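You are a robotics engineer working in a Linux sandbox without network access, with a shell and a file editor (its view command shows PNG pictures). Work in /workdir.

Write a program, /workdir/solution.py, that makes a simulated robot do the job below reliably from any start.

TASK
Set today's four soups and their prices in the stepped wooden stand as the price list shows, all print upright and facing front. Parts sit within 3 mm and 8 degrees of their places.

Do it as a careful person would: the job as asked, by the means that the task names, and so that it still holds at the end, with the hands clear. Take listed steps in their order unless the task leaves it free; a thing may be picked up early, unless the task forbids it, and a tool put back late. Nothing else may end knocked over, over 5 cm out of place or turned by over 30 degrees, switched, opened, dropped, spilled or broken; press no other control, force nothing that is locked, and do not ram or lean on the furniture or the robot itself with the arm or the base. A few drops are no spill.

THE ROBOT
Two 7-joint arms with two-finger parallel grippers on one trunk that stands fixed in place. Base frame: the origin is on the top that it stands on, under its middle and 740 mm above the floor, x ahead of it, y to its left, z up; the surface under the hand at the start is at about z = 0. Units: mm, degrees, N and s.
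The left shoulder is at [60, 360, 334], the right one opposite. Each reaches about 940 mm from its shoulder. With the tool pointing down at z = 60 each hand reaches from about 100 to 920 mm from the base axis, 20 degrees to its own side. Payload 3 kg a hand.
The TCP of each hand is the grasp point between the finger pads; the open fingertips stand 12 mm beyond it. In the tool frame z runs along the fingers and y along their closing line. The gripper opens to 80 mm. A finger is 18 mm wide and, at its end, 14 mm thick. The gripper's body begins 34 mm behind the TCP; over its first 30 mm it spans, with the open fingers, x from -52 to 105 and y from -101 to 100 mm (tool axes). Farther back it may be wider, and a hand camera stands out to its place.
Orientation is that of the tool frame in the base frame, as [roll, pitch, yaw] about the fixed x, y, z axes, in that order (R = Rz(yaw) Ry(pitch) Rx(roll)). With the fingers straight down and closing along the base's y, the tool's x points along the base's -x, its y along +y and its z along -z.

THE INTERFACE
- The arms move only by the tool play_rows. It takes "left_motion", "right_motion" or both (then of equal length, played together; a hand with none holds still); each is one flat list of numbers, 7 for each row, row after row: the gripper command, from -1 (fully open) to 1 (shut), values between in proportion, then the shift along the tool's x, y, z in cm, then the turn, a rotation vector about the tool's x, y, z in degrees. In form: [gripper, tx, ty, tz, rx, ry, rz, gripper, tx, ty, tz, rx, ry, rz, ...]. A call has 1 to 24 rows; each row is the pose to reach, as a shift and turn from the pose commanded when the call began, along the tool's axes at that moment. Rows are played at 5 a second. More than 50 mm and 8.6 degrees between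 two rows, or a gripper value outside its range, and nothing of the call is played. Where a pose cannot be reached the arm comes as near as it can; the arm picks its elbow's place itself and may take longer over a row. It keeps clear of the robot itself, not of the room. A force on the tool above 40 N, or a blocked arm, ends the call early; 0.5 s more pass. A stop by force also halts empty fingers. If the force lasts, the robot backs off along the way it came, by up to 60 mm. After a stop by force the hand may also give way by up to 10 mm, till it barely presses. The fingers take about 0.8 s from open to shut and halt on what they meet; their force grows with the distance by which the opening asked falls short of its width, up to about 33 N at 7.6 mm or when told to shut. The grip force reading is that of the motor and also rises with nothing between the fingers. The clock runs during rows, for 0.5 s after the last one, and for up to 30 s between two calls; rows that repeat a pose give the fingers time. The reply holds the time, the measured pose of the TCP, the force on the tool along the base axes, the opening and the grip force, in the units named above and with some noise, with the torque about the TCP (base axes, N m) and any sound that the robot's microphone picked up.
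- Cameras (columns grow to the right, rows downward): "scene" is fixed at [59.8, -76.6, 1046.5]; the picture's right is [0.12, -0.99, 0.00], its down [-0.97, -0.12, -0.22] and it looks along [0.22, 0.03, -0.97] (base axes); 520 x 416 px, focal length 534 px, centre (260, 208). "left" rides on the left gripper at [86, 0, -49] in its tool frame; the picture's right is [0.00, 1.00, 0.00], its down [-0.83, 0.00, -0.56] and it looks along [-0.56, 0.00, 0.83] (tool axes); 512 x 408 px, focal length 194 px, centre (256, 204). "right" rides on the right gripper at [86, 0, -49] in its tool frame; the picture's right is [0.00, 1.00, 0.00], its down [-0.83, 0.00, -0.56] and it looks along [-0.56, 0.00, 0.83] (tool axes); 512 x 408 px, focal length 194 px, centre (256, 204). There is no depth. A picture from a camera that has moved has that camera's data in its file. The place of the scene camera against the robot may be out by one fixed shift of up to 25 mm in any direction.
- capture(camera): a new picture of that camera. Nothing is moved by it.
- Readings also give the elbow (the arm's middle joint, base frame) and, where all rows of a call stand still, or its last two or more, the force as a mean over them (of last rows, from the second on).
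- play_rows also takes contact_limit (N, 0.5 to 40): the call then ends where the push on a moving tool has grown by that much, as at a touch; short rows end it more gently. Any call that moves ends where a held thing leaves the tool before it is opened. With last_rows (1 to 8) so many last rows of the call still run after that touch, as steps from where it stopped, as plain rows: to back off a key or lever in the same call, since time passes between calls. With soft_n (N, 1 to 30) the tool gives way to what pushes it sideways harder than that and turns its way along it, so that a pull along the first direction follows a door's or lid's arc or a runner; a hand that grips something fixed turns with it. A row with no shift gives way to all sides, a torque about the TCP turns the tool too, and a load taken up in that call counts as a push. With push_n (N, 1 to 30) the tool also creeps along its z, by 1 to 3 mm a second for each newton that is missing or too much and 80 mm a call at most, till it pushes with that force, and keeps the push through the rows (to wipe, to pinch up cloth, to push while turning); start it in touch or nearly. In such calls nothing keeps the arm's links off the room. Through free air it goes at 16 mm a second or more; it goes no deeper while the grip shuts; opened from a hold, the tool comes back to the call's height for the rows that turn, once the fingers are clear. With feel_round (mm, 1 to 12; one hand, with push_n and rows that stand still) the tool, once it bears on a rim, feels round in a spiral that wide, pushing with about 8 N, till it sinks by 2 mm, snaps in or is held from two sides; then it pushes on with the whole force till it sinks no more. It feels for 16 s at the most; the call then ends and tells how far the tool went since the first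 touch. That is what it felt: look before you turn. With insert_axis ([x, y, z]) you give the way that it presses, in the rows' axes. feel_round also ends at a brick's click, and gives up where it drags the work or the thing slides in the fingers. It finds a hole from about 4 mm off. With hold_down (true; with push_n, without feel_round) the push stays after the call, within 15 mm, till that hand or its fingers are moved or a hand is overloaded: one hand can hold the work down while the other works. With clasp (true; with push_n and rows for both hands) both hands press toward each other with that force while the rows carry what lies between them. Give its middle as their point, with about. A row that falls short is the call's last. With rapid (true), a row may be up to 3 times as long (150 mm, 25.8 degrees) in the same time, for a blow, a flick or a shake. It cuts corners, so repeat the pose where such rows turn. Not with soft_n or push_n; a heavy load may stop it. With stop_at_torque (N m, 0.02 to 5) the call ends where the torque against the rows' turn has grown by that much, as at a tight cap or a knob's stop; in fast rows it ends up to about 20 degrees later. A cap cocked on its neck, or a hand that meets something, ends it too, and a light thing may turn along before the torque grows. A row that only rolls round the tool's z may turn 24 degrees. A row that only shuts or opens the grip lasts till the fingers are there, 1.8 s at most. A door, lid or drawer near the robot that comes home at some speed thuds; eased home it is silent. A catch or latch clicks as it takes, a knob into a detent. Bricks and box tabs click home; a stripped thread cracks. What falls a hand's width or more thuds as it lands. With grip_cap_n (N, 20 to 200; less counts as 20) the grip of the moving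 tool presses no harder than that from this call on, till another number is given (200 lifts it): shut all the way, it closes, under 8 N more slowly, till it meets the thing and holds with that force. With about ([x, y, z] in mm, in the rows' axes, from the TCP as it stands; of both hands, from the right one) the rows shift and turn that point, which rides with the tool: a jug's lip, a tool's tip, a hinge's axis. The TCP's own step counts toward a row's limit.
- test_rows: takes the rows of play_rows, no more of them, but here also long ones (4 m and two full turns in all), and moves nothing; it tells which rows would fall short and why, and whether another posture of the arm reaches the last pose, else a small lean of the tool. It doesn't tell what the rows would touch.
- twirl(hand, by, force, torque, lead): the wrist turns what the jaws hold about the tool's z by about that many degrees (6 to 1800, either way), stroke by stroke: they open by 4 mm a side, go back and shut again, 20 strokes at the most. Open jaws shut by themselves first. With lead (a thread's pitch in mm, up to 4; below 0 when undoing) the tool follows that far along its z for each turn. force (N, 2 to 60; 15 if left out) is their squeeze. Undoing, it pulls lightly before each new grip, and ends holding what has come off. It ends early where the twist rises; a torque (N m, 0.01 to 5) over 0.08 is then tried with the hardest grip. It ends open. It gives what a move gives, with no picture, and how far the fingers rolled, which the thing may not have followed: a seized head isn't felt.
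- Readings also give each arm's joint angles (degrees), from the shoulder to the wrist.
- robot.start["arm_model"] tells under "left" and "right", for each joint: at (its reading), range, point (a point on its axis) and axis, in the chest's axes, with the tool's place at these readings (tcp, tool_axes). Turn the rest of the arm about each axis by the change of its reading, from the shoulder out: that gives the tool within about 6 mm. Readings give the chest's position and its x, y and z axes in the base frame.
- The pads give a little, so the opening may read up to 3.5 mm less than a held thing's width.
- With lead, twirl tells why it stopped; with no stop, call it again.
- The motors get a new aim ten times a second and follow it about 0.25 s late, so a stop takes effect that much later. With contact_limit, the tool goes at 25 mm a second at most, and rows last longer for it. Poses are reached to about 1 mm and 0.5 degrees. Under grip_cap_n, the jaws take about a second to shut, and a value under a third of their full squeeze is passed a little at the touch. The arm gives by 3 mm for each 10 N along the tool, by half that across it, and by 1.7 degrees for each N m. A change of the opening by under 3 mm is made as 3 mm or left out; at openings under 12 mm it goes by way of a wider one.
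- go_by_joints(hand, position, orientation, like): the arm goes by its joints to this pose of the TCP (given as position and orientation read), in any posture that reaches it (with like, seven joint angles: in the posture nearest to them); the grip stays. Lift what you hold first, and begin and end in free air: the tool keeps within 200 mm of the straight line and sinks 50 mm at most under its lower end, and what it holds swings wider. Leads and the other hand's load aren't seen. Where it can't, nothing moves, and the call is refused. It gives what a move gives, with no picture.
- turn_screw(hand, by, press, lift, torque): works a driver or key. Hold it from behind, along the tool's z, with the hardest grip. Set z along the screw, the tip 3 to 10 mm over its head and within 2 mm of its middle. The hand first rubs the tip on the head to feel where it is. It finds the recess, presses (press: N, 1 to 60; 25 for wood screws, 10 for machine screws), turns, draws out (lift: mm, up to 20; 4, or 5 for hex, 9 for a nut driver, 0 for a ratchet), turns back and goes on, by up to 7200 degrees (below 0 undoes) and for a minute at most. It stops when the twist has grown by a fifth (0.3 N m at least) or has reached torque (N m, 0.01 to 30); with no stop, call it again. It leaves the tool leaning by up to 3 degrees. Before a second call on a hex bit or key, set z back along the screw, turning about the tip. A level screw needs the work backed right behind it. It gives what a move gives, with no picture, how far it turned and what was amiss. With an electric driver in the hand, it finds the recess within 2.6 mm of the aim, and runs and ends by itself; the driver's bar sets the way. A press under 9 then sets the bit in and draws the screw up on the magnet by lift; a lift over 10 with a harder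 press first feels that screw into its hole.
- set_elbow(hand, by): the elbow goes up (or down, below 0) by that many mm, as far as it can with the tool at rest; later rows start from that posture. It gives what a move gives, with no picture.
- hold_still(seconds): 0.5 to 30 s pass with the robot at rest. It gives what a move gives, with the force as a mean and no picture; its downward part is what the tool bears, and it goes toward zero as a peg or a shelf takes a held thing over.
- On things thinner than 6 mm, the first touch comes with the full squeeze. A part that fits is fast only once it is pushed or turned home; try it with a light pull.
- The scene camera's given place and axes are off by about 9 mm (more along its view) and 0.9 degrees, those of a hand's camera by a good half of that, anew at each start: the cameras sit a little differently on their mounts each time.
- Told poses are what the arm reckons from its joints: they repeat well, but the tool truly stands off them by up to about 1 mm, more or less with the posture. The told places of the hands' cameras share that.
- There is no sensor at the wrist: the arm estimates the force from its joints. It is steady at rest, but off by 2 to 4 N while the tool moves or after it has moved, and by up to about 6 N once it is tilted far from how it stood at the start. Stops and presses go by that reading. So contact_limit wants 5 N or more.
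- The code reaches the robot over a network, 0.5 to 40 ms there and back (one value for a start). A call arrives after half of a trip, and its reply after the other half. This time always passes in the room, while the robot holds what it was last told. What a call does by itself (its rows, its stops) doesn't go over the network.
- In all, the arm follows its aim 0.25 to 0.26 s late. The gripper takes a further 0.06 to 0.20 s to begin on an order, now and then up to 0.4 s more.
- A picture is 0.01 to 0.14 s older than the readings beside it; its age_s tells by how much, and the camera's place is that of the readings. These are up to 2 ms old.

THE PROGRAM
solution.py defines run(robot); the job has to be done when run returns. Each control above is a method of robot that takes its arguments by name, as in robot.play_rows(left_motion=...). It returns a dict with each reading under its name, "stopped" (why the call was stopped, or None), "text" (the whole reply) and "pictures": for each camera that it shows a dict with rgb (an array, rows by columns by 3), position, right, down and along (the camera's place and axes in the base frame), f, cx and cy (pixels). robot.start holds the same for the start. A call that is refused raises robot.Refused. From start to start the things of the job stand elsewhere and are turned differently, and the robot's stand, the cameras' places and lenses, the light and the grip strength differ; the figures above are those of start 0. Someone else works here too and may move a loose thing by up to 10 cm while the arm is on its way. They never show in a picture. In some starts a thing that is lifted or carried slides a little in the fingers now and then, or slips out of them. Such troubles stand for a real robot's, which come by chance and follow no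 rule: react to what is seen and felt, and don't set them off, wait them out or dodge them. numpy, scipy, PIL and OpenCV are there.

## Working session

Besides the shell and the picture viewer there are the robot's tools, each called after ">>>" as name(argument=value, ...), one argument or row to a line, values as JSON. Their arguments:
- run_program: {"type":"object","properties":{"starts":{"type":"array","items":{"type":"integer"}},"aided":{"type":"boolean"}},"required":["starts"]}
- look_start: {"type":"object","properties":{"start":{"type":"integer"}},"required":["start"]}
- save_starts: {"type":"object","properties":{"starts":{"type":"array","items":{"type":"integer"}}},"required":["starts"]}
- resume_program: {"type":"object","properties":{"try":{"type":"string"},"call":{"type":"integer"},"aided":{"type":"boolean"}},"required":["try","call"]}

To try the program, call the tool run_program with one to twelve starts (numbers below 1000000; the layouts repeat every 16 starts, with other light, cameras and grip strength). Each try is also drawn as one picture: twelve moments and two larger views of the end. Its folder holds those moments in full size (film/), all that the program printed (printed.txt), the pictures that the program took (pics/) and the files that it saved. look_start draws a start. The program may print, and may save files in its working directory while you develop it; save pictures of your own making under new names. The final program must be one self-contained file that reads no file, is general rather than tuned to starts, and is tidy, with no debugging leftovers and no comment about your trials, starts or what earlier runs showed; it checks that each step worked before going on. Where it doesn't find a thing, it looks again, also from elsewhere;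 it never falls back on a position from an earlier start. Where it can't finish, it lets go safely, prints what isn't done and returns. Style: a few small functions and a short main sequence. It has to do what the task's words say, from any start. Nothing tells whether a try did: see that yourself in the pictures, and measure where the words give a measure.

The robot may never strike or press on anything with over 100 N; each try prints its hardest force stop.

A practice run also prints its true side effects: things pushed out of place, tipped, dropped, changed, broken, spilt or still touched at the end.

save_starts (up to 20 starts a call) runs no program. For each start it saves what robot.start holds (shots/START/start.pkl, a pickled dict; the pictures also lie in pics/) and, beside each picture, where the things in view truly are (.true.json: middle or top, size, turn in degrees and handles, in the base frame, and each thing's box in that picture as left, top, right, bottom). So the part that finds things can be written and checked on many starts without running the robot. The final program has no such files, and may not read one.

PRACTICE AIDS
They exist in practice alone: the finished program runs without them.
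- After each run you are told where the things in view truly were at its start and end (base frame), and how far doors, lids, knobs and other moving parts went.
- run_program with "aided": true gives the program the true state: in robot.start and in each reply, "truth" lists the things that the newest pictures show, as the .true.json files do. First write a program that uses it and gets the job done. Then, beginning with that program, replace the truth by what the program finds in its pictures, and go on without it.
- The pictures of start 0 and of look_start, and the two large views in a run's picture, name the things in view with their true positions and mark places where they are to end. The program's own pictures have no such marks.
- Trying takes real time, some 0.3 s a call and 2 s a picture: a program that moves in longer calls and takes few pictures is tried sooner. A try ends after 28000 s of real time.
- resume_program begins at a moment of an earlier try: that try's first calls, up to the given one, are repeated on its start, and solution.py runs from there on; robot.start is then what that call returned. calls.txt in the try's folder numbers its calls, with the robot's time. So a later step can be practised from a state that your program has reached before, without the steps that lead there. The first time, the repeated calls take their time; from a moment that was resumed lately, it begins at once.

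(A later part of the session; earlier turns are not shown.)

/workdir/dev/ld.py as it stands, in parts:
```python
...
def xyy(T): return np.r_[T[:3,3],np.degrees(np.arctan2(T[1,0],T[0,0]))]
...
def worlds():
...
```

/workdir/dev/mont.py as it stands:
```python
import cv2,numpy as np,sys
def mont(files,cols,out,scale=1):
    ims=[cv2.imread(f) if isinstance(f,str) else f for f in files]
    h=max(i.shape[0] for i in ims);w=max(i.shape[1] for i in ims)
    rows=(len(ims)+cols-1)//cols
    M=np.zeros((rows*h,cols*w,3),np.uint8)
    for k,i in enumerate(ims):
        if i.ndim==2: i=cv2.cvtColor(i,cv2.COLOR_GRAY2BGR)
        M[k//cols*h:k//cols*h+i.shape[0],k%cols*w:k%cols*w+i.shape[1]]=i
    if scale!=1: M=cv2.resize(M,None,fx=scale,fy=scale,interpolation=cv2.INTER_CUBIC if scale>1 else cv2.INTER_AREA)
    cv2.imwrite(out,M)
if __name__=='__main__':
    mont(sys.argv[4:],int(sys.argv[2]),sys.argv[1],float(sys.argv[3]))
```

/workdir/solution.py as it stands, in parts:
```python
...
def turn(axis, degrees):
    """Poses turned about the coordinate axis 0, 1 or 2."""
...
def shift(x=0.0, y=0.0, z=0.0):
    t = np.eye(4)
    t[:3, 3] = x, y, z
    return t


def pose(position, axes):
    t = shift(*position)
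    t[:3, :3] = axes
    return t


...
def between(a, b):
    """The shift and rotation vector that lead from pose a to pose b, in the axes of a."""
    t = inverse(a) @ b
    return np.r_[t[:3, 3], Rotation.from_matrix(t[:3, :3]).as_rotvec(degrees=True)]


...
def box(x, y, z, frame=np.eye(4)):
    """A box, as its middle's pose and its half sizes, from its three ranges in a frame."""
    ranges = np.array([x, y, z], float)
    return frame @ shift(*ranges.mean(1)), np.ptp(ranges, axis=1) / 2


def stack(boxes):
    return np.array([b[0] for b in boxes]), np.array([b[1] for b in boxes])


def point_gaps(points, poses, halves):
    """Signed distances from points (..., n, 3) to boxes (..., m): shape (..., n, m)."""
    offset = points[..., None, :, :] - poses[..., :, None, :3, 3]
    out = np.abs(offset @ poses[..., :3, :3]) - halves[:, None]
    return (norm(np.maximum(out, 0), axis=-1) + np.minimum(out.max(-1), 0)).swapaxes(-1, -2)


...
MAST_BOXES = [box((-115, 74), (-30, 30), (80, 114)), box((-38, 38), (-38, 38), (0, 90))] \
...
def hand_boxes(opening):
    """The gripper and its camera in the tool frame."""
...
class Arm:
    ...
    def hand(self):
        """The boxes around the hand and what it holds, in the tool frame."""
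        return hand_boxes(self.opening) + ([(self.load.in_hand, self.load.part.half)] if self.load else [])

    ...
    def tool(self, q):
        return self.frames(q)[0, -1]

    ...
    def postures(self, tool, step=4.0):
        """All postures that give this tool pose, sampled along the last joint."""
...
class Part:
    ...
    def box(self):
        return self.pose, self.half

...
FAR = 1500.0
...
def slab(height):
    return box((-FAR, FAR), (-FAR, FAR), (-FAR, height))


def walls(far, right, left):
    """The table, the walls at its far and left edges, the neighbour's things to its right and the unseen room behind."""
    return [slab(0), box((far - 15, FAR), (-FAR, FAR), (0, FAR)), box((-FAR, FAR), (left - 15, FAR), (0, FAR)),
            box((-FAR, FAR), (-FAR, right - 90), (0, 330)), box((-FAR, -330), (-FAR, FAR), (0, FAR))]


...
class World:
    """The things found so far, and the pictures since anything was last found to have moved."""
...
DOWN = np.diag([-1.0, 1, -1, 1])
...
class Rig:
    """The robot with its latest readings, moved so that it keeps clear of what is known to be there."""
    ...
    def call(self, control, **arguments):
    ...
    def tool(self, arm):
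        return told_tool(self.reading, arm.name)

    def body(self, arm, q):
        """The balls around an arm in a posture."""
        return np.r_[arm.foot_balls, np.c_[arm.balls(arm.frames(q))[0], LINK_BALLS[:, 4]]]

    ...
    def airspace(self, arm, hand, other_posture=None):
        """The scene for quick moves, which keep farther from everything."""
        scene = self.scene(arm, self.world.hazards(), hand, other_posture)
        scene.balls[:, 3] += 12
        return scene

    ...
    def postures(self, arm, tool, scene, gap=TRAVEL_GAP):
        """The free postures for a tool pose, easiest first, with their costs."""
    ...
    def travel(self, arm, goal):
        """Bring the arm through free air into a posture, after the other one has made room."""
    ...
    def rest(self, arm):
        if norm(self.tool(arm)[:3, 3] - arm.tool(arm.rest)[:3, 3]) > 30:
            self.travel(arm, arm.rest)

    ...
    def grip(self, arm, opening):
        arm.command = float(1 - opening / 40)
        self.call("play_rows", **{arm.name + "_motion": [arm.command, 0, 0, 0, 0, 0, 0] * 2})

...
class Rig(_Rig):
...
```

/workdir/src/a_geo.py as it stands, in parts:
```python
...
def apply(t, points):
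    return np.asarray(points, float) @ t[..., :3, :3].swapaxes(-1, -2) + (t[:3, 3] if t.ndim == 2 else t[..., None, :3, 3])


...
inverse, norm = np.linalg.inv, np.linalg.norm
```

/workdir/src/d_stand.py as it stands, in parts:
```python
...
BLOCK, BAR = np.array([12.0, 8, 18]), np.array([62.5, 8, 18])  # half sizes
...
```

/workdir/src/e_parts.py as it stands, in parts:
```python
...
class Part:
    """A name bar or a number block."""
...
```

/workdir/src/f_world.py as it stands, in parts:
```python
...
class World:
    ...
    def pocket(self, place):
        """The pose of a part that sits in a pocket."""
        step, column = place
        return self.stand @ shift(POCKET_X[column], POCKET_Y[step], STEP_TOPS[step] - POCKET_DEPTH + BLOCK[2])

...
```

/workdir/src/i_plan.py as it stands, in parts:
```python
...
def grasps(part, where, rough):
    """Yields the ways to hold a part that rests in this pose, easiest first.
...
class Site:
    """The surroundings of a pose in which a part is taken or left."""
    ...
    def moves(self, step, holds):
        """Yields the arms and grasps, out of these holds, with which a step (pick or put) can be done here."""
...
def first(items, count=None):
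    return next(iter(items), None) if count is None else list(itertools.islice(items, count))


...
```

>>> run_program(
  starts=[4,5],
  aided=true,
)

```text
start 4: the program ran to its end; ended at 2496 s after 1542 calls; force stops 0; side effects: none; picture: runs/023_start4/film.png
truly, at the start (base frame, mm): price stand middle [318.0, -64.0, 44.0], turned 86.0 degrees; clam chowder name bar middle [453.0, 252.0, 18.0], turned 95.0 degrees; number one block middle [294.0, -386.0, 18.0], turned -142.0 degrees; number two block middle [450.0, -356.0, 18.0], turned -120.0 degrees; number nine block middle [492.0, -347.0, 18.0], turned 131.0 degrees; number nine block middle [341.0, -372.0, 18.0], turned 138.0 degrees; tomato basil name bar middle [177.0, 206.0, 18.0], turned 142.0 degrees; number eight block middle [132.0, -458.0, 18.0], turned -168.0 degrees; number four block middle [343.0, -251.0, 18.0], turned -62.0 degrees; number nine block middle [256.0, -490.0, 18.0], turned -87.0 degrees; tortilla name bar middle [476.0, -22.0, 18.0], turned 76.0 degrees; number one block middle [185.0, -294.0, 18.0], turned -60.0 degrees; number zero block middle [389.0, -535.0, 18.0], turned -132.0 degrees; number four block middle [541.0, -311.0, 18.0], turned -63.0 degrees; number nine block middle [465.0, -232.0, 18.0], turned -90.0 degrees; black bean name bar middle [272.0, 237.0, 18.0], turned 98.0 degrees
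truly, at the end (base frame, mm): price stand middle [318.0, -64.0, 44.0], turned 86.0 degrees; clam chowder name bar middle [245.0, -138.0, 91.0], turned 86.0 degrees; number one block middle [352.0, -42.0, 51.0], turned 86.0 degrees; number two block middle [255.0, -4.0, 91.0], turned 85.0 degrees; number nine block middle [258.0, 39.0, 91.0], turned 85.0 degrees; number nine block middle [261.0, 69.0, 91.0], turned 86.0 degrees; tomato basil name bar middle [295.0, -142.0, 71.0], turned 85.0 degrees; number eight block middle [306.0, -8.0, 71.0], turned 86.0 degrees; number four block middle [408.0, 27.0, 31.0], turned 86.0 degrees; number nine block middle [361.0, 60.0, 51.0], turned 85.0 degrees; tortilla name bar middle [345.0, -146.0, 51.0], turned 86.0 degrees; number one block middle [253.0, -35.0, 91.0], turned 86.0 degrees; number zero block middle [355.0, -12.0, 51.0], turned 85.0 degrees; number four block middle [358.0, 31.0, 51.0], turned 86.0 degrees; number nine block middle [311.0, 64.0, 71.0], turned 86.0 degrees; black bean name bar middle [395.0, -149.0, 31.0], turned 86.0 degrees
Empty: []
real 1905 cpu 369 pics 306

start 5: the program ran to its end; ended at 2662 s after 1502 calls; force stops 0; side effects: none; picture: runs/023_start5/film.png
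truly, at the start (base frame, mm): price stand middle [279.0, -43.0, 44.0], turned -2.0 degrees; clam chowder name bar middle [529.0, 233.0, 18.0], turned 89.0 degrees; number one block middle [459.0, -478.0, 18.0], turned 108.0 degrees; number two block middle [358.0, -351.0, 18.0], turned -143.0 degrees; number nine block middle [308.0, -412.0, 18.0], turned -92.0 degrees; number nine block middle [364.0, -288.0, 18.0], turned 14.0 degrees; number eight block middle [484.0, -231.0, 18.0], turned 17.0 degrees; number four block middle [276.0, -212.0, 18.0], turned -117.0 degrees; number nine block middle [242.0, -295.0, 18.0], turned 120.0 degrees; tortilla name bar middle [415.0, 173.0, 18.0], turned -125.0 degrees; number one block middle [165.0, -429.0, 18.0], turned 145.0 degrees; number zero block middle [294.0, -470.0, 18.0], turned 66.0 degrees; number four block middle [209.0, -241.0, 18.0], turned 92.0 degrees; number nine block middle [386.0, -470.0, 18.0], turned 59.0 degrees; black bean name bar middle [263.0, 210.0, 18.0], turned -118.0 degrees; number nine block middle [256.0, -516.0, 18.0], turned 53.0 degrees
truly, at the end (base frame, mm): price stand middle [279.0, -43.0, 44.0], turned -2.0 degrees; clam chowder name bar middle [530.0, 235.0, 18.0], turned 85.0 degrees; number one block middle [303.0, -77.0, 51.0], turned -2.0 degrees; number two block middle [358.0, -351.0, 18.0], turned -143.0 degrees; number nine block middle [404.0, -130.0, 31.0], turned -2.0 degrees; number nine block middle [406.0, -80.0, 51.0], turned -2.0 degrees; tomato basil name bar middle [180.0, -560.0, 63.0], turned -174.0 degrees; number eight block middle [335.0, -28.0, 71.0], turned -2.0 degrees; number four block middle [376.0, -80.0, 51.0], turned -2.0 degrees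; number nine block middle [496.0, -79.0, 8.0], turned -1.0 degrees; tortilla name bar middle [200.0, -73.0, 51.0], turned -2.0 degrees; number one block middle [165.0, -429.0, 18.0], turned 145.0 degrees; number zero block middle [333.0, -78.0, 51.0], turned -2.0 degrees; number four block middle [378.0, -30.0, 71.0], turned -2.0 degrees; number nine block middle [386.0, -470.0, 18.0], turned 59.0 degrees; black bean name bar middle [198.0, -123.0, 31.0], turned -2.0 degrees
Looking again: a part did not stay where it was set down
Looking again: the hand met something on its way down
Looking again: a part slipped out of the fingers
Looking again: a part has slid too far in the fingers
Looking again: a part slipped out of the fingers
Looking again: a part slipped out of the fingers
Looking again: a part slipped out of the fingers
solution.py:1336: UserWarning: Gimbal lock detected. Setting third angle to zero since it is not possible to uniquely determine all angles.
  rig.travel(arm, approach.posture)
Looking again: a part slipped out of the fingers
Looking again: a part slipped out of the fingers
Looking again: a part slipped out of the fingers
Empty: [(2, 0), (3, 0), (3, 1), (3, 2), (3, 3), (3, 4)]
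real 2018 cpu 499 pics 303
```

View /workdir/runs/023_start4/film.png

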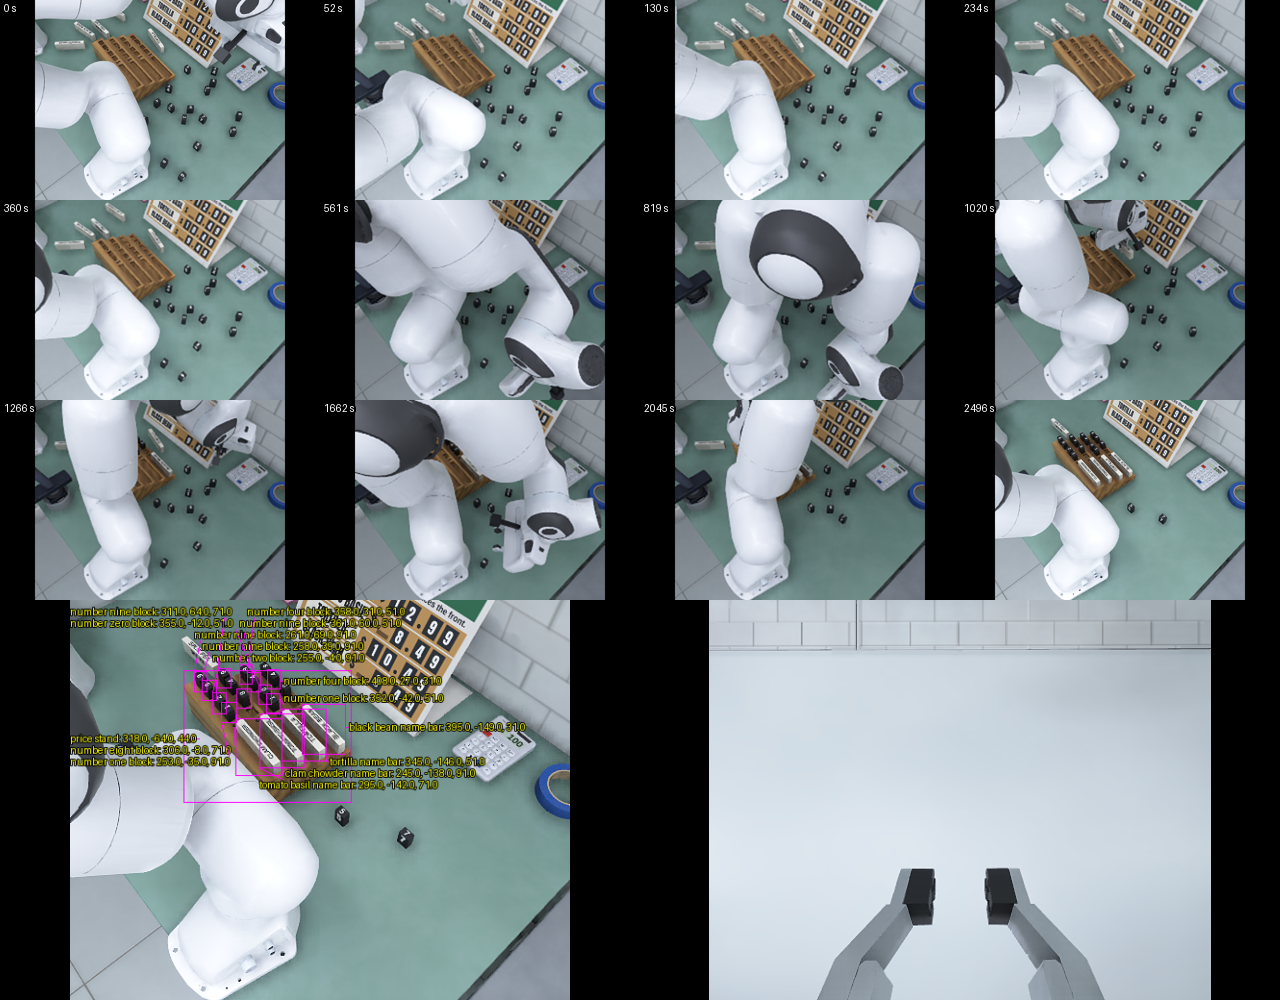

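```bash
cd /workdir; for t in insert felt held seated gripped; do echo "-- $t"; grep " $t " runs/023_start4/notes.txt | cut -c10-130 | head -$([ $t = held ] && echo 14 || echo 18); done; grep -c NoWay runs/023_start4/notes.txt; grep -E "survey|relay" runs/023_start4/notes.txt | cut -c1-150
```

```text
-- insert
insert [0.4, -0.3, 7.1, -0.3, -0.4, 0.3] [-1.3, 1.8, -1.2]
insert [-0.8, 0.3, -0.2, -0.2, 0.2, -0.0] [-1.8, 1.4, 2.0]
insert [0.5, -0.4, -0.4, -0.1, -0.3, -0.1] [-1.1, 1.1, 0.2]
insert [0.1, 0.3, 7.9, -0.1, -0.0, 0.0] [-0.5, 1.7, 0.0]
insert [0.2, -0.3, 6.2, -0.3, 0.0, -0.2] [-1.7, 1.7, -1.7]
insert [-0.3, -0.4, 6.1, 0.4, 0.0, -0.0] [-1.2, 0.6, 0.4]
insert [0.0, -0.3, -0.2, 0.2, 0.3, -0.1] [-0.3, 1.7, 1.0]
insert [-0.2, -0.4, 8.3, -0.1, 0.1, -0.1] [-0.8, 1.9, 1.0]
insert [-0.1, 0.1, 0.3, 0.1, 0.1, 0.0] [-3.0, 4.1, 0.0]
insert [0.3, -0.6, -1.3, -0.1, -0.2, 0.1] [-2.3, 1.3, 1.8]
insert [0.4, 0.1, 0.1, -0.1, -0.2, -0.2] [-2.4, 0.6, 1.4]
insert [0.9, 0.1, -0.3, 0.1, 0.2, 0.3] [-1.7, 1.6, 2.0]
insert [0.1, 0.1, -0.3, -0.1, 0.0, -0.3] [-1.3, 0.5, -0.4]
insert [0.5, -0.2, -0.5, -0.0, -0.0, -0.1] [-0.9, 0.7, 1.3]
insert [-0.2, -0.2, 5.4, -0.1, 0.0, -0.2] [-0.3, 2.1, 0.5]
insert [0.4, 0.0, -0.3, -0.0, -0.0, -0.2] [-0.1, 1.5, 1.6]
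insert [-0.2, 0.3, 6.9, -0.2, -0.1, -0.0] [-0.7, 3.8, -0.2]
insert [-0.4, -0.3, 0.1, 0.1, 0.2, 0.2] [-0.1, 2.6, 0.1]
-- felt
felt [-1.8, 0.0, 0.7, -0.7, -1.6, -0.5] None
felt [0.0, 0.0, -0.1, 0.1, 0.3, 0.0] stopped in row 4 (right hand): it sank and bears again, or is held from two side
felt [0.1, 0.7, -1.5, -0.4, -0.6, -1.4] stopped in row 4 (right hand): it sank and bears again, or is held from two side
felt [0.2, 0.5, -0.9, -0.0, -0.5, -0.1] stopped in row 4 (left hand): it sank and bears again, or is held from two sides
felt [1.5, -0.2, -0.4, -0.3, -0.5, -0.3] stopped in row 4 (right hand): it sank and bears again, or is held from two side
felt [0.7, -0.5, -0.7, 0.2, -0.3, -0.1] stopped in row 4 (left hand): it sank and bears again, or is held from two sides
felt [0.8, 0.5, -1.0, -0.0, -0.7, -0.2] stopped in row 4 (left hand): it sank and bears again, or is held from two sides
-- held
held 0.93 [-0.0, 2.2, 2.8, 2.7, 0.0, 0.0]
held 0.96 [-0.0, -2.4, -2.6, -2.7, 0.0, 0.0]
held 0.92 [-0.0, -0.3, -0.5, 0.1, 0.0, 0.0]
held 1.0 [-0.0, 0.2, -0.2, -0.3, 0.0, 0.0]
held 0.94 [-0.0, 4.2, 3.4, 3.8, 0.0, 0.0]
held 0.79 [-0.0, -4.4, -2.7, -4.3, 0.0, 0.0]
held 0.76 [-0.0, -0.1, -0.7, 0.4, 0.0, 0.0]
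held 0.7 [0.0, -5.0, -0.5, -3.9, 0.0, 0.0]
held 1.0 [0.0, 5.1, 1.1, 3.7, 0.0, 0.0]
held 0.64 [0.0, -4.9, -0.2, -2.9, 0.0, 0.0]
held 0.92 [-0.1, 4.4, 0.4, 3.7, 0.0, -0.0]
held 0.83 [0.0, 0.1, -0.2, -0.4, -0.0, 0.0]
held 0.79 [0.0, -4.0, -0.5, -2.6, 0.0, 0.0]
held 1.0 [-0.0, 4.1, 0.7, 3.0, -0.0, -0.0]
-- seated
seated 0.68 [-0.2, 0.4, -0.2, -0.1, 0.4, -0.1]
seated 0.72 [0.1, 0.4, 1.2, -0.1, -0.2, -0.5]
seated 0.94 [-0.2, 0.2, -0.7, -0.1, 1.1, 0.4]
seated 1.0 [-0.3, 0.2, 0.3, 0.7, 0.2, -0.1]
seated 0.98 [-0.4, 0.5, -0.9, 0.4, 0.8, -0.7]
seated 1.0 [0.1, 0.6, -0.7, -0.2, -1.4, -0.3]
seated 0.72 [0.1, 0.0, 0.4, 0.2, -0.2, 0.3]
seated 0.89 [-0.3, 0.1, 0.3, -0.2, 0.5, -0.0]
seated 1.0 [0.2, 0.2, -0.4, -0.1, -0.5, 0.0]
seated 0.82 [-0.4, -0.1, 0.3, 0.2, 0.8, 0.1]
seated 0.89 [0.3, 0.4, -0.8, -0.2, 0.4, 0.1]
seated 1.0 [-0.3, 0.2, -1.4, -0.0, 1.3, -0.2]
seated 1.0 [0.4, -0.5, -0.2, -0.1, 0.1, -0.1]
seated 0.65 [0.5, -0.4, -1.2, 0.1, 0.3, -0.2]
seated 0.96 [-0.5, 0.1, -0.8, 0.1, -2.0, 0.2]
seated 0.7 [-0.3, 0.4, 0.0, 0.1, -0.5, 0.2]
seated 0.72 [-0.1, 0.5, -0.6, 0.2, -0.2, -0.0]
seated 1.0 [-0.3, -0.4, -0.2, 0.1, -0.4, 0.2]
-- gripped
gripped 1.0 [-0.0, -0.6, -2.9, 1.1, 0.0, 0.0] [-0.1, -0.5, 0.6, 0.1, 0.1, 0.3]
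gripped 1.0 [-0.0, -0.8, -2.3, 0.7, 0.0, 0.0] [0.3, 1.1, 0.0, 0.1, -0.0, 0.0]
gripped 0.96 [-0.1, 1.1, 0.1, 0.3, 0.0, -0.0] [-0.3, 0.2, -0.3, 0.1, -0.2, 0.3]
gripped 1.0 [-0.0, 1.5, 0.2, 0.4, -0.0, -0.0] [0.3, 0.9, -0.0, -0.1, 0.1, 0.1]
gripped 0.92 [0.0, 1.1, -0.0, 0.2, -0.0, 0.0] [0.7, 0.4, 0.0, -0.0, 0.2, -0.0]
gripped 1.0 [-0.0, 1.9, 0.3, 0.9, 0.0, -0.0] [0.2, -0.1, 0.2, -0.1, 0.2, 0.1]
gripped 1.0 [0.1, 1.1, 0.2, 0.8, -0.0, 0.0] [-0.0, -0.3, -0.1, -0.1, -0.1, -0.1]
gripped 1.0 [-0.0, 1.7, 0.3, 0.6, -0.0, -0.0] [-0.7, 1.0, 0.6, -0.2, -0.0, -0.1]
gripped 1.0 [-0.0, 1.2, 0.2, 0.4, 0.0, -0.0] [-1.1, -0.1, 0.6, -0.1, -0.3, -0.3]
gripped 0.92 [0.0, 1.2, 0.5, 0.5, -0.0, 0.0] [-0.0, 0.2, -0.2, -0.2, -0.2, 0.0]
gripped 0.51 [-0.7, -0.1, -0.5, -0.0, 2.7, -0.0] [0.3, 0.2, 0.2, 0.3, 0.0, -0.5]
gripped 0.83 [2.1, -0.0, -0.9, -0.0, -1.4, 0.0] [0.2, -0.3, 0.4, 0.4, -0.1, 0.4]
gripped 0.94 [0.4, -0.1, -0.8, 0.0, -0.4, -0.0] [-0.1, 0.2, -0.3, -0.1, 0.1, 0.0]
gripped 0.8 [1.3, 0.1, -0.6, 0.0, 0.8, -0.0] [0.0, 0.1, 0.2, 0.2, 0.3, -0.1]
gripped 0.79 [-0.1, -2.7, -0.1, 1.4, 0.0, 0.0] [-1.0, -0.3, -0.0, -0.2, -0.1, 0.1]
gripped 0.84 [-2.5, -0.0, -0.6, 0.0, 2.7, 0.0] [-0.4, 0.5, -0.9, -0.1, -0.3, 0.1]
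gripped 0.66 [0.0, 1.5, 0.6, -9.6, -0.0, 0.0] [-0.2, 0.3, -0.6, 0.1, -0.2, 0.3]
gripped 0.85 [1.6, -0.1, -0.8, 0.0, -1.4, 0.0] [0.3, 0.7, -0.3, -0.1, 0.1, -0.2]
35
 431  46 survey parts 21 matched 18 of 18 clutter 38 unread 0 lying cpu 107
1075 144 relay right [185.3, -295.1, 18.0] [215.0, -420.0, 18.0] 676.39 168.04
1097 145 !!NoWay the right arm cannot go down here [184.0, -294.0, 62.0] [233.0, 360.0, 975.0] ['advance', 'relay', 'take', 'lower']
1100 145 relay left [185.3, -295.1, 18.0] [390.0, -315.0, 18.0] 196.54 27.15
1125 146 !!NoWay the left arm cannot go down here [232.0, -360.0, 975.0] [235.0, -296.0, 72.0] ['advance', 'relay', 'take', 'lower']
1127 146 relay left [185.3, -295.1, 18.0] [390.0, -315.0, 18.0] 326.93 27.15
1145 147 !!NoWay the left arm cannot go down here [232.0, -360.0, 975.0] [234.0, -297.0, 71.0] ['advance', 'relay', 'take', 'lower']
1147 147 relay left [185.3, -295.1, 18.0] [390.0, -315.0, 18.0] 427.18 56.17
1242 158 relay right [540.6, -310.9, 18.0] [460.0, -455.0, 18.0] 154.4 10.11
1485 190 relay right [130.8, -459.4, 18.0] [285.0, -560.0, 18.0] 259.07 39.12
1525 191 !!NoWay the right arm cannot go down here [130.0, -458.0, 55.0] [232.0, 358.0, 974.0] ['advance', 'relay', 'take', 'lower']
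1528 191 relay right [130.8, -459.4, 18.0] [285.0, -560.0, 18.0] 277.65 39.12
1559 192 !!NoWay the right arm cannot go down here [132.0, -459.0, 55.0] [232.0, 358.0, 974.0] ['advance', 'relay', 'take', 'lower']
1562 192 relay right [130.8, -459.4, 18.0] [285.0, -560.0, 18.0] 303.92 25.93
1596 193 !!NoWay the right arm cannot go down here [131.0, -458.0, 55.0] [232.0, 358.0, 974.0] ['advance', 'relay', 'take', 'lower']
1599 193 relay right [130.8, -459.4, 18.0] [285.0, -560.0, 18.0] 305.68 39.12
1633 194 !!NoWay the right arm cannot go down here [132.0, -459.0, 54.0] [232.0, 358.0, 974.0] ['advance', 'relay', 'take', 'lower']
1636 194 relay right [130.8, -459.4, 18.0] [285.0, -560.0, 18.0] 306.65 39.12
1668 195 !!NoWay the right arm cannot go down here [180.0, -462.0, 64.0] [232.0, 358.0, 974.0] ['advance', 'relay', 'take', 'lower']
1670 195 relay right [130.8, -459.4, 18.0] [285.0, -560.0, 18.0] 258.37 43.49
1799 212 relay left [266.1, -269.5, 18.0] [215.0, -385.0, 18.0] 143.72 136.19
1914 223 relay left [215.9, -385.8, 18.0] [285.0, -385.0, 18.0] 105.73 40.61
1929 223 relay right [215.9, -385.8, 18.0] [285.0, -525.0, 18.0] 152.84 34.72
```

```bash
cd /workdir; grep -E "==|relay|Trouble|survey| set |stands" runs/023_start5/notes.txt | sed -e "s/\['run.*//" | cut -c1-170 | head -90
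```

```text
 257  27 !!NoWay no free way for the left arm [233.0, -360.0, 975.0] [340.0, -46.0, 455.0] ['survey', 'read_parts', 'look', 'travel', 'route']
 285  29 !!NoWay no free way for the left arm [232.0, -359.0, 975.0] [233.0, 360.0, 975.0] ['survey', 'read_parts', 'look', 'travel', 'route']
 285  29 !!NoWay no free way for the left arm [232.0, -359.0, 975.0] [233.0, 360.0, 975.0] ['survey', 'read_parts', 'look', 'travel', 'route']
 285  29 !!NoWay no free way for the left arm [232.0, -359.0, 975.0] [233.0, 360.0, 975.0] ['survey', 'read_parts', 'look', 'travel', 'route']
 346  35 survey parts 21 matched 18 of 18 clutter 38 unread 1 lying cpu 92
 346  35 == (0, 0) right [264.0, 209.7] 182.57 0.94
 421  40 == (0, 2) left [241.7, -295.2] 183.72 1.0
 471  47 set [0.8, -0.5, -0.9]
 476  48 stands 0.33 [-1.4, 0.9, -0.0, 0.0, -0.0, -1.9]
 476  48 !!Trouble a part did not stay where it was set down [232.0, -360.0, 975.0] [212.0, -317.0, 160.0] 
 585  60 survey parts 20 matched 17 of 17 clutter 38 unread 1 lying cpu 143
 585  60 == (0, 2) right [255.9, -516.5] 328.21 1.0
 619  61 !!Trouble the hand met something on its way down [267.0, -516.0, 64.0] [232.0, 360.0, 975.0] 
 743  74 survey parts 20 matched 17 of 17 clutter 35 unread 1 lying cpu 197
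 743  74 == (0, 2) right [255.8, -516.7] 378.51 1.0
 766  74 == (0, 2) right [255.8, -516.7] 395.74 1.0
 823  79 == (0, 3) right [371.3, -220.3] 56.76 1.0
 863  85 set [0.3, -0.2, 1.0]
 867  86 stands 0.96 [-0.3, -1.0, -0.0, 0.0, -0.0, -0.0]
 867  86 == (0, 3) left [355.0, -211.1] 51.94 1.0
 908  92 set [-0.1, -0.4, 0.9]
 912  93 stands 0.98 [-0.3, -0.0, -0.0, -0.0, -0.0, 0.3]
 912  93 == (0, 3) left [354.7, -210.1] 51.49 1.0
 952  99 relay right [201.5, -323.6, 18.0] [320.0, -560.0, 18.0] 268.75 46.85
 990 103 set [-2.5, 1.1, 3.3]
 994 104 stands 0.96 [-1.1, -0.8, -0.0, 0.0, 0.0, 0.6]
 994 104 == (0, 4) right [321.1, -559.1] 71.68 1.0
1008 106 !!Trouble a part slipped out of the fingers [320.0, -560.0, 82.0] [232.0, 360.0, 975.0] ['take', '__exit__', 'visit', 'slide', 'call']
1112 118 !!NoWay no free way for the left arm [233.0, -360.0, 975.0] [234.0, 360.0, 974.0] ['survey', 'read_parts', 'look', 'travel', 'route']
1112 118 survey parts 18 matched 15 of 15 clutter 35 unread 1 lying cpu 256
1112 118 == (0, 4) left [307.7, -412.1] 187.8 1.0
1173 126 set [0.9, -0.5, 0.2]
1177 127 stands 1.0 [6.0, -0.5, -0.0, -0.0, -0.0, 0.6]
1282 138 survey parts 18 matched 15 of 15 clutter 36 unread 1 lying cpu 296
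1282 138 == (0, 4) left [246.2, -381.6] 110.29 1.0
1332 143 == (1, 0) left [415.5, 173.3] 39.75 0.97
1366 148 == (1, 1) right [458.8, -478.3] 38.59 1.0
1422 153 == (1, 2) right [294.4, -470.7] 257.82 1.0
1465 159 set [-0.4, -0.5, 0.3]
1470 160 stands 0.88 [-0.8, -0.7, -0.0, 0.0, -0.0, -1.0]
1470 160 == (1, 2) right [425.3, -561.0] 36.13 1.0
1509 166 set [-0.2, 0.3, 0.3]
1513 167 stands 1.0 [0.3, -0.1, -0.0, 0.0, 0.0, -0.1]
1513 167 == (1, 2) right [425.3, -559.8] 36.01 1.0
1530 169 !!Trouble a part slipped out of the fingers [425.0, -559.0, 92.0] [232.0, 360.0, 976.0] ['take', '__exit__', 'visit', 'slide', 'call']
1631 181 survey parts 15 matched 12 of 12 clutter 34 unread 1 lying [409.1, -537.7, 8.0, 0.0, -1.0, 0.0] cpu 335
1631 181 relay right [409.1, -537.7, 8.0] [425.0, -560.0, 8.0] 113.38 73.18
1670 185 set [0.2, 0.5, 1.3]
1674 186 stands 0.88 [-0.2, 0.0, 1.6, -0.0, -0.6, 0.0]
1674 186 relay right [425.2, -561.6, 8.0] [425.0, -560.0, 19.3] 184.24 19.71
1688 188 !!Trouble a part slipped out of the fingers [425.0, -569.0, 117.0] [233.0, 360.0, 975.0] ['take', '__exit__', 'visit', 'slide', 'call']
1792 200 survey parts 15 matched 12 of 12 clutter 37 unread 1 lying cpu 370
1792 200 == (1, 2) right [424.5, -545.1] 35.17 1.0
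1844 206 == (1, 3) left [275.8, -212.5] 51.95 0.99
1889 212 set [-0.7, 0.7, -0.2]
1893 213 stands 0.9 [-0.5, 0.9, -0.0, 0.0, 0.0, -0.2]
1893 213 == (1, 3) left [286.0, -209.9] 91.97 0.99
1931 218 == (1, 4) left [364.7, -288.6] 87.61 1.0
1963 223 relay right [124.7, 178.2, 18.0] [215.0, 245.0, 18.0] 102.91 36.14
2001 228 !!NoWay a part has slid too far in the fingers [269.0, 242.0, 155.0] [232.0, 359.0, 974.0] ['advance', 'relay', 'set_down', 'carry']
2010 228 !!Trouble a part slipped out of the fingers [258.0, 204.0, 279.0] [232.0, 359.0, 974.0] ['__enter__', 'visit', 'travel', 'hop', 'call']
2087 237 survey parts 12 matched 9 of 9 clutter 38 unread 1 lying [256.3, 249.7, 8.0, -0.0, 1.0, 0.0] cpu 404
2087 237 relay right [256.3, 249.7, 8.0] [180.0, -560.0, 62.5] 151.84 84.87
2129 240 set [1.0, 0.2, 0.4]
2134 241 stands 1.0 [-0.0, 0.1, 0.1, -0.6, -0.0, 0.0]
2147 243 == (2, 2) right [484.7, -230.6] 35.0 1.0
2180 248 == (2, 3) left [208.9, -240.1] 138.73 1.0
2207 250 !!Trouble a part slipped out of the fingers [233.0, -360.0, 974.0] [208.0, -241.0, 55.0] ['take', '__exit__', 'visit', 'slide', 'call']
2328 263 survey parts 10 matched 7 of 8 clutter 41 unread 0 lying cpu 456
2328 263 == (2, 3) left [208.5, -243.3] 136.61 0.99
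2364 264 == (2, 3) left [208.5, -243.3] 175.22 0.99
2400 269 == (2, 4) right [320.7, -559.1] 74.68 0.99
2444 275 set [0.1, -0.2, 0.5]
2448 276 stands 1.0 [1.3, 0.5, -0.0, -0.0, 0.0, 0.2]
2448 276 == (2, 4) right [318.8, -560.7] 110.96 0.99
2485 282 set [-0.6, -0.1, 0.0]
2489 283 stands 0.98 [0.1, 0.2, -0.0, 0.0, -0.0, -0.1]
2489 283 == (2, 4) right [320.0, -560.2] 159.9 0.99
2517 287 !!Trouble a part slipped out of the fingers [507.0, -193.0, 163.0] [233.0, 360.0, 975.0] ['visit', 'travel', 'hop', 'hop', 'call']
2604 296 survey parts 9 matched 6 of 7 clutter 40 unread 1 lying [495.6, -79.4, 8.0, 0.0, 1.0, -0.0] cpu 498
2604 296 == (2, 4) right [482.8, -304.8] 31.24 1.0
2642 301 == (3, 0) right [529.5, 232.6] 51.61 0.97
2656 303 !!Trouble a part slipped out of the fingers [530.0, 232.0, 114.0] [234.0, 360.0, 975.0] ['take', '__exit__', 'visit', 'slide', 'call']
```

```bash
cd /workdir; grep -n -B3 "left the tool" runs/023_start5/calls.txt | cut -c1-170 | head -50; head -3 runs/023_start5/calls.txt | cut -c1-200
```

```text
1 3.0 s play_rows
2 5.2 s go_by_joints
3 6.6 s go_by_joints
```

```bash
cd /workdir/dev; cat > t52.py <<'E'
from ld import *
for r in sys.argv[1:]:
    d=pickle.load(open('/workdir/runs/'+r+'/log.pkl','rb')); prev=None; line=''
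    for i,s in enumerate(d['shots']):
        L=s['load']
        if not L:
            if line: print(line)
            line=''; prev=None; continue
        if prev is None: prev=L[1]; line='%3d %s a%d'%(i,'bar' if L[0] else 'blk',L[2])
        P=s['tool']@prev
        t=min([t for t in s['truth'] if ('bar' in t['name'])==L[0] and 'stand' not in t['name']],key=lambda t:norm(P[:3,3]-t['centre']),default=None)
        if t is None or norm(P[:3,3]-t['centre'])>25: line+=' -'; continue
        e=apply(inverse(P),t['centre'])
        line+=' |%.0f %.0f %.0f t%s'%(*(e+0.01),t['tilt'])
    print(line)
E
python t52.py 023_start5 | cut -c1-150;  python t52.py 023_start4 | cut -c1-150 | head -12; python - <<'E'
import pickle
d=pickle.load(open('/workdir/runs/023_start5/log.pkl','rb'))
print([t for t in d['shots'][227]['truth'] if 'tomato' in t['name']])
E
```

```text
 36 bar a1 |1 -0 -0 t0 |0 0 -0 t0 |-0 0 -1 t0
 41 blk a0 |0 -0 0 t0 |0 1 0 t0 |0 1 0 t0 |0 0 -0 t12 |-0 -0 -0 t12 |0 -0 1 t21
 75 blk a0 - - -
 80 blk a1 - - - - -
 87 blk a1 - - - - -
 94 blk a1 - - - -
100 blk a1 |-3 -1 0 t0 |-2 0 -0 t0 |-2 -0 -0 t1
105 blk a1 |-1 -0 0 t0
119 blk a1 |-1 -0 -0 t0 |-1 0 0 t0 |-1 0 -0 t0 |-1 -1 1 t6 |-1 0 0 t6 |-1 -1 -0 t6 |-1 -1 0 t1
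139 blk a1 |-0 -1 0 t1 |-0 0 0 t1 |-0 0 1 t0
144 bar a1 |0 -0 -0 t0 |-0 1 -0 t0 |-0 0 0 t0
149 blk a1 |0 -0 0 t0 |1 -0 0 t1 |1 0 0 t0
154 blk a1 |-0 1 0 t1 |-0 0 -0 t1 |-1 -0 0 t1 |-0 -0 -0 t3 |-0 -0 -0 t3
161 blk a1 |1 -0 0 t0 |1 -0 -0 t0 |1 -0 1 t0 |1 -0 0 t6 |1 0 0 t0
168 blk a1 |-0 -0 0 t1
182 blk a0 |0 0 -0 t90 |-0 0 -0 t90 |-0 -0 -0 t90
187 blk a0 |0 -0 -1 t90
201 blk a1 |-0 0 0 t1 |-0 -0 0 t1 |-0 0 0 t12 |-1 -0 0 t12
207 blk a1 |-0 0 -0 t0 |-0 -0 -0 t0 |-1 -0 -0 t0 |-1 0 0 t3 |-1 0 0 t0
214 blk a1 |1 -0 0 t0 |0 0 -1 t0 |1 0 0 t0
219 blk a1 |-1 0 -1 t0 |-1 -0 -1 t0 |-0 -0 -1 t0
224 bar a1 |0 -0 0 t0 |-0 0 -0 t0 |0 -0 -0 t1 |0 0 0 t1
238 bar a2 |-1 0 0 t90 |-1 -1 0 t90
244 blk a1 |1 -1 1 t1 |1 0 1 t0 |1 -1 1 t0
249 blk a1 |-0 0 1 t2
265 blk a1 |-1 -0 0 t0 |-1 -0 0 t0 |0 -0 1 t0
270 blk a1 |-1 0 0 t0 |-1 -0 0 t0 |-0 0 0 t0 |-1 -0 0 t3 |0 -0 0 t0
277 blk a1 |0 -0 -0 t0 |0 -0 0 t0 |1 -0 -1 t0 |-0 0 -0 t5 |-0 -0 0 t0
284 blk a1 |0 -0 -0 t1 |0 -1 -0 t0 |1 0 0 t0
297 blk a1 - - -
302 bar a1 |1 -1 -0 t0
 47 blk a0 - - - -
 53 blk a0 - - - - -
 60 blk a0 - - - - - -
 68 blk a0 - - - - - -
 76 blk a0 - - - - - -
 84 blk a0 - - - - - -
 92 blk a0 - - - - - -
100 blk a0 - - - - - -
108 blk a0 - - - - - -
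116 blk a0 - - - - -
123 blk a1 |-0 -0 0 t0 |0 0 0 t0 |0 0 0 t3 |0 0 0 t4
129 blk a1 - - -
[{'name': 'tomato basil name bar', 'centre': [224.0, 245.0, 144.0], 'size': [125.0, 16.0, 36.0], 'yaw': -4.0, 'tilt': 1, 'foot_top_z': [125.0, 163.0]}]
```

```bash
cd /workdir
for r in runs/013_start*; do stat -c '%y %n' $r/log.pkl; done | cut -c12-19,36-; cd dev; cat > t53.py <<'E'
from ld import *
rig,get=worlds()
for s in range(16):
    w=get(s); w.parts=[]; w.clutter=[]; out=''
    for place in sorted(w.wanted):
        p=Part(BAR if place[1]==0 else BLOCK,w.pocket(place))
        mv=first(Site(rig,p,p.pose).moves(Site.put,grasps(p,p.pose,False)),4)
        out+=' %4s'%('%s%d'%(min(mv,key=lambda v:v.cost).arm.name[0],min(v.cost for v in mv)) if mv else '--')
        w.placed[place]=p
    print('%2d'%s,xyy(w.stand)[[0,1,3]].round(),out,flush=True)
E
timeout 550 python t53.py
```

```text
22:00:29 runs/013_start50/log.pkl
22:00:35 runs/013_start57/log.pkl
21:57:47 runs/013_start58/log.pkl
21:57:06 runs/013_start59/log.pkl
21:59:39 runs/013_start60/log.pkl
22:01:08 runs/013_start61/log.pkl
22:01:15 runs/013_start62/log.pkl
22:01:22 runs/013_start63/log.pkl
 0 [ 238.   -7. -177.]   l28  r35  r83 r111  l26  r29  r30  r47 l145  r26  l29  l32  l33  r26  l29  l30  l30  l31
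 1 [375. -99. -77.]   r29  l34  l35  l35  r27  l30  l32  l34  l35  r27  r23  r20  r21  r25  r21  r20  r20  r19
 2 [358. -42. -91.]   l28  l31  l32  l33  l26  r25  l31  l31  l33  l24  r22  r25  r33  l23  r23  r21  r20  r19
 3 [358. 140. -95.]   r35  r31  r29  l28  r34  r31  l28  l26  l26  r33  l23  l24  l26  l17  l22  l21  l23  l24
 4 [318. -64.  86.]   r22  r26  l26  l25  l31  r25  r27  l26  l24  l30  l27  l25  l27  l30  l27  r26  r27  r27
 5 [279. -43.  -2.]   l33  l30  r23  r23  l31  l29  r26  r24  r24  l30  r26  r26  r25  r29  r25  l25  l25  l24
 6 [337. 201. -90.]   r96  r32  r31  r31  r43  r33  r31  r31  r29  r36  r31  l23  l24  r35  l21  l21  l21  l22
 7 [331. 109.  89.]   l27  l22  l22  l23  l27  l26  r31  r34  r34  l26  r31  r34  r34  r27  r29  r31  r33  r45
 8 [366.  29. -93.]   r31  r27  l30  l30  l30  l26  r27  r26  l29  l24  r25  r24  r24  l22  l24  r23  r21  r23
 9 [363. 207.  90.]   l23  l20  l18  l18  l23  l33  r35  r38  r39  r31  r34  r38  r40  r29  r34  r45  r62  r77
10 [387.  25.  94.]  l121  l32  l23  l23  r24  l24  l24  l22  l22  r24  l25  l25  r31  r23  l26  r27  r30  r30
11 [308.   3.   5.]   l31  r25  r24  r26  l29  r26  r25  r25  r26  r29  l26  l26  l25  r29  l27  l24  l23  l22
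12 [342.  68. -89.]   r33  l28  r28  l30  r32  l25  l27  r26  r25  r32  l27  r26  r24  l19  l24  l25  l25  r23
13 [292. 179.  94.]   l24  r36  r36  r38  r30  r33  r36  r36  r45  r29  r40  r59 r119  r30  r77 r116 r239   --
14 [314. -63. -88.]   r29  l32  l33  l75  l28  l29  l32  l32  l33  l26  l30  l32  l32  l23  r23  r22  r29  l30
15 [345. 140. -90.]   r36  r30  r30  l28  r35  r31  r29  l26  l27  r35  l25  l26  l25  l29  l22  l23  l24  l23
```

```bash
cd /workdir; cat > dev/hook_probe.py <<'E'

import pickle,time
def note(*a): pass
def run(robot):
    rig=Rig(robot,World()); w=rig.world
    w.hazards=lambda: walls(695, -560, 545) + MAST_BOXES + [slab(130), box((470, FAR), (-FAR, FAR), (0, 290))]
    rows = [float(value) for k in range(1, 5) for value in (-1, 2 * k, 0, -4 * k, 0, 0, 0)]
    rig.call("play_rows", left_motion=rows, right_motion=rows)
    for a in rig.arms: rig.rest(a)
    arm,other=rig.arms; D=[]; rnd=np.random.default_rng(int(abs(robot.start['left_position'][0]*10)))
    rig.grip(arm,30)
    rig.travel(arm,rig.postures(arm,shift(360,-150,260)@DOWN,rig.airspace(arm,arm.hand()))[0][0])
    t0=time.time(); P,H=stack(hand_boxes(30))
    while time.time()-t0<420:
        own=len(D)%2; base=(arm if own else other).shoulder; 
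        a=rnd.uniform(-100,100) if own else rnd.uniform(-100,40); r=rnd.uniform(110,260)
        T=shift(base[0],base[1],rnd.choice([28,28,100]))@turn(2,a)@shift(r)@turn(2,rnd.uniform(0,360))@DOWN@turn(1,rnd.choice([0,0,0,12,-12,24,-24,35,-35,48,-48]))
        b=np.r_[arm.foot_balls,rig.body(other,other.rest)]
        g=(point_gaps(b[:,:3],T@P,H)-b[:,3:]).min()
        if not 0<g<60 or ((T@P)[:,2,3]-(np.abs((T@P)[:,2,:3])*H).sum(1)).min()<2: continue
        Q=arm.postures(T)
        if not len(Q): continue
        v=between(rig.tool(arm),T)
        r=robot.test_rows(right_motion=[0.25,*(v[:3]/10).tolist(),*v[3:].tolist()])
        D.append((own,T,r['text']))
    pickle.dump((dict(robot.start),D),open('probe.pkl','wb')); print(len(D))
E
cat src/*.py dev/hook_probe.py > solution.py; python -c "import solution"; cd dev; cat > t54.py <<'E'
from ld import *
rig,get=worlds(); w=get(7); w.parts=[p for p in w.parts if p.pose[0,3]<640]
w.clutter=[(shift(*c[0][:2,3],26),np.r_[c[1][:2],26]) for c in w.clutter if c[0][0,3]>540]
print([xyy(p.pose).round().tolist() for p in w.parts if p.bar], xyy(w.pocket((0,0))), xyy(w.board))
p=min(w.parts,key=lambda p:norm(p.pose[:2,3]-(465,378)))
for mv in first(Site(rig,p,w.pocket((0,0))).moves(Site.put,grasps(p,w.pocket((0,0)),False)),4): print(mv.arm.name,mv.cost,mv.grasp.tool[:3,3],mv.grasp.tool[:3,2])
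E
python t54.py
```

```text
[[465.0, 378.0, 18.0, -17.0], [272.0, 418.0, 18.0, -97.0], [336.0, 405.0, 18.0, -90.0], [122.0, 170.0, 18.0, 166.0], [187.0, 304.0, 18.0, 81.0]] [412.46  28.26  31.    88.81] [523.31 126.18  -1.43 -90.92]
right 27.53978611296298 [412.46  28.26  41.  ] [ 0.  0. -1.]
left 125.23594581540961 [412.46  28.26  41.  ] [ 0.  0. -1.]
right 67.04222688189527 [412.46  28.26  41.  ] [ 0.  0. -1.]
left 27.029428630356684 [412.46  28.26  41.  ] [ 0.  0. -1.]
```

>>> run_program(
  starts=[4],
  aided=true,
)

```text
start 4: the program ran to its end; ended at 64 s after 2775 calls; force stops 0; side effects: none; picture: runs/024_start4/film.png
truly, at the start (base frame, mm): price stand middle [318.0, -64.0, 44.0], turned 86.0 degrees; clam chowder name bar middle [453.0, 252.0, 18.0], turned 95.0 degrees; number one block middle [294.0, -386.0, 18.0], turned -142.0 degrees; number two block middle [450.0, -356.0, 18.0], turned -120.0 degrees; number nine block middle [492.0, -347.0, 18.0], turned 131.0 degrees; number nine block middle [341.0, -372.0, 18.0], turned 138.0 degrees; tomato basil name bar middle [177.0, 206.0, 18.0], turned 142.0 degrees; number eight block middle [132.0, -458.0, 18.0], turned -168.0 degrees; number four block middle [343.0, -251.0, 18.0], turned -62.0 degrees; number nine block middle [256.0, -490.0, 18.0], turned -87.0 degrees; tortilla name bar middle [476.0, -22.0, 18.0], turned 76.0 degrees; number one block middle [185.0, -294.0, 18.0], turned -60.0 degrees; number zero block middle [389.0, -535.0, 18.0], turned -132.0 degrees; number four block middle [541.0, -311.0, 18.0], turned -63.0 degrees; number nine block middle [465.0, -232.0, 18.0], turned -90.0 degrees; black bean name bar middle [272.0, 237.0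, 18.0], turned 98.0 degrees
truly, at the end (base frame, mm): price stand middle [318.0, -64.0, 44.0], turned 86.0 degrees; clam chowder name bar middle [453.0, 252.0, 18.0], turned 95.0 degrees; number one block middle [294.0, -386.0, 18.0], turned -142.0 degrees; number two block middle [450.0, -356.0, 18.0], turned -120.0 degrees; number nine block middle [492.0, -347.0, 18.0], turned 131.0 degrees; number nine block middle [341.0, -372.0, 18.0], turned 138.0 degrees; number eight block middle [132.0, -458.0, 18.0], turned -168.0 degrees; number four block middle [343.0, -251.0, 18.0], turned -62.0 degrees; number nine block middle [256.0, -490.0, 18.0], turned -87.0 degrees; tortilla name bar middle [476.0, -22.0, 18.0], turned 76.0 degrees; number zero block middle [389.0, -535.0, 18.0], turned -132.0 degrees; number four block middle [541.0, -311.0, 18.0], turned -63.0 degrees; number nine block middle [465.0, -232.0, 18.0], turned -90.0 degrees; black bean name bar middle [272.0, 237.0, 18.0], turned 98.0 degrees; number nine block middle [452.0, -510.0, 18.0], turned 40.0 degrees; number four block middle [266.0, -270.0, 18.0], turned -179.0 degrees
2769
```

```bash
cd /workdir/dev; cat > t55.py <<'E'
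from ld import *
import re,collections
start,D=pickle.load(open('/workdir/runs/024_start4/probe.pkl','rb'))
C=collections.Counter((d[0],re.sub(r'-?\d+(\.\d+)?','#',d[2])) for d in D)
for k,n in C.most_common(14): print(n,k[0],repr(k[1][:330]))
E
python t55.py
```

```text
573 0 'every row is in reach'
510 1 'every row is in reach'
399 1 "right hand would fall short: row # (row #: the arm would meet the robot's body; short by # mm and # degrees; another posture of the arm reaches the last pose)"
376 0 "right hand would fall short: row # (row #: the arm would meet the robot's body; short by # mm and # degrees; no clear posture reaches the last pose from here; it does with the tool turned by [#, #, #] degrees about the base axes)"
189 0 "right hand would fall short: row # (row #: the arm would meet the robot's body; short by # mm and # degrees; another posture of the arm reaches the last pose)"
164 1 "right hand would fall short: row # (row #: the arm would meet the robot's body; short by # mm and # degrees; no clear posture reaches the last pose from here; it does with the tool turned by [#, #, #] degrees about the base axes)"
153 1 'right hand would fall short: row # (row #: joint # at its end (# is at the shoulder); short by # mm and # degrees; another posture of the arm reaches the last pose)'
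116 0 'right hand would fall short: row # (row #: the arm would meet the other arm; short by # mm and # degrees; no clear posture reaches the last pose from here; it does with the tool turned by [#, #, #] degrees about the base axes)'
81 1 'right hand would fall short: row # (row #: joint #, # at its end (# is at the shoulder); short by # mm and # degrees; another posture of the arm reaches the last pose)'
54 0 "right hand would fall short: row # (row #: the arm would meet the robot's body; short by # mm and # degrees; no clear posture reaches the last pose from here)"
29 1 'right hand would fall short: row # (row #: joint # at its end (# is at the shoulder); short by # mm and # degrees; no clear posture reaches the last pose from here; it does with the tool turned by [#, #, #] degrees about the base axes)'
28 0 'right hand would fall short: row # (row #: the arm would meet the other arm; short by # mm and # degrees; another posture of the arm reaches the last pose)'
27 0 'right hand would fall short: row # (row #: the arm would meet the other arm; short by # mm and # degrees; no clear posture reaches the last pose from here)'
23 1 "right hand would fall short: row # (row #: the arm would meet the robot's body; short by # mm and # degrees; no clear posture reaches the last pose from here)"
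```

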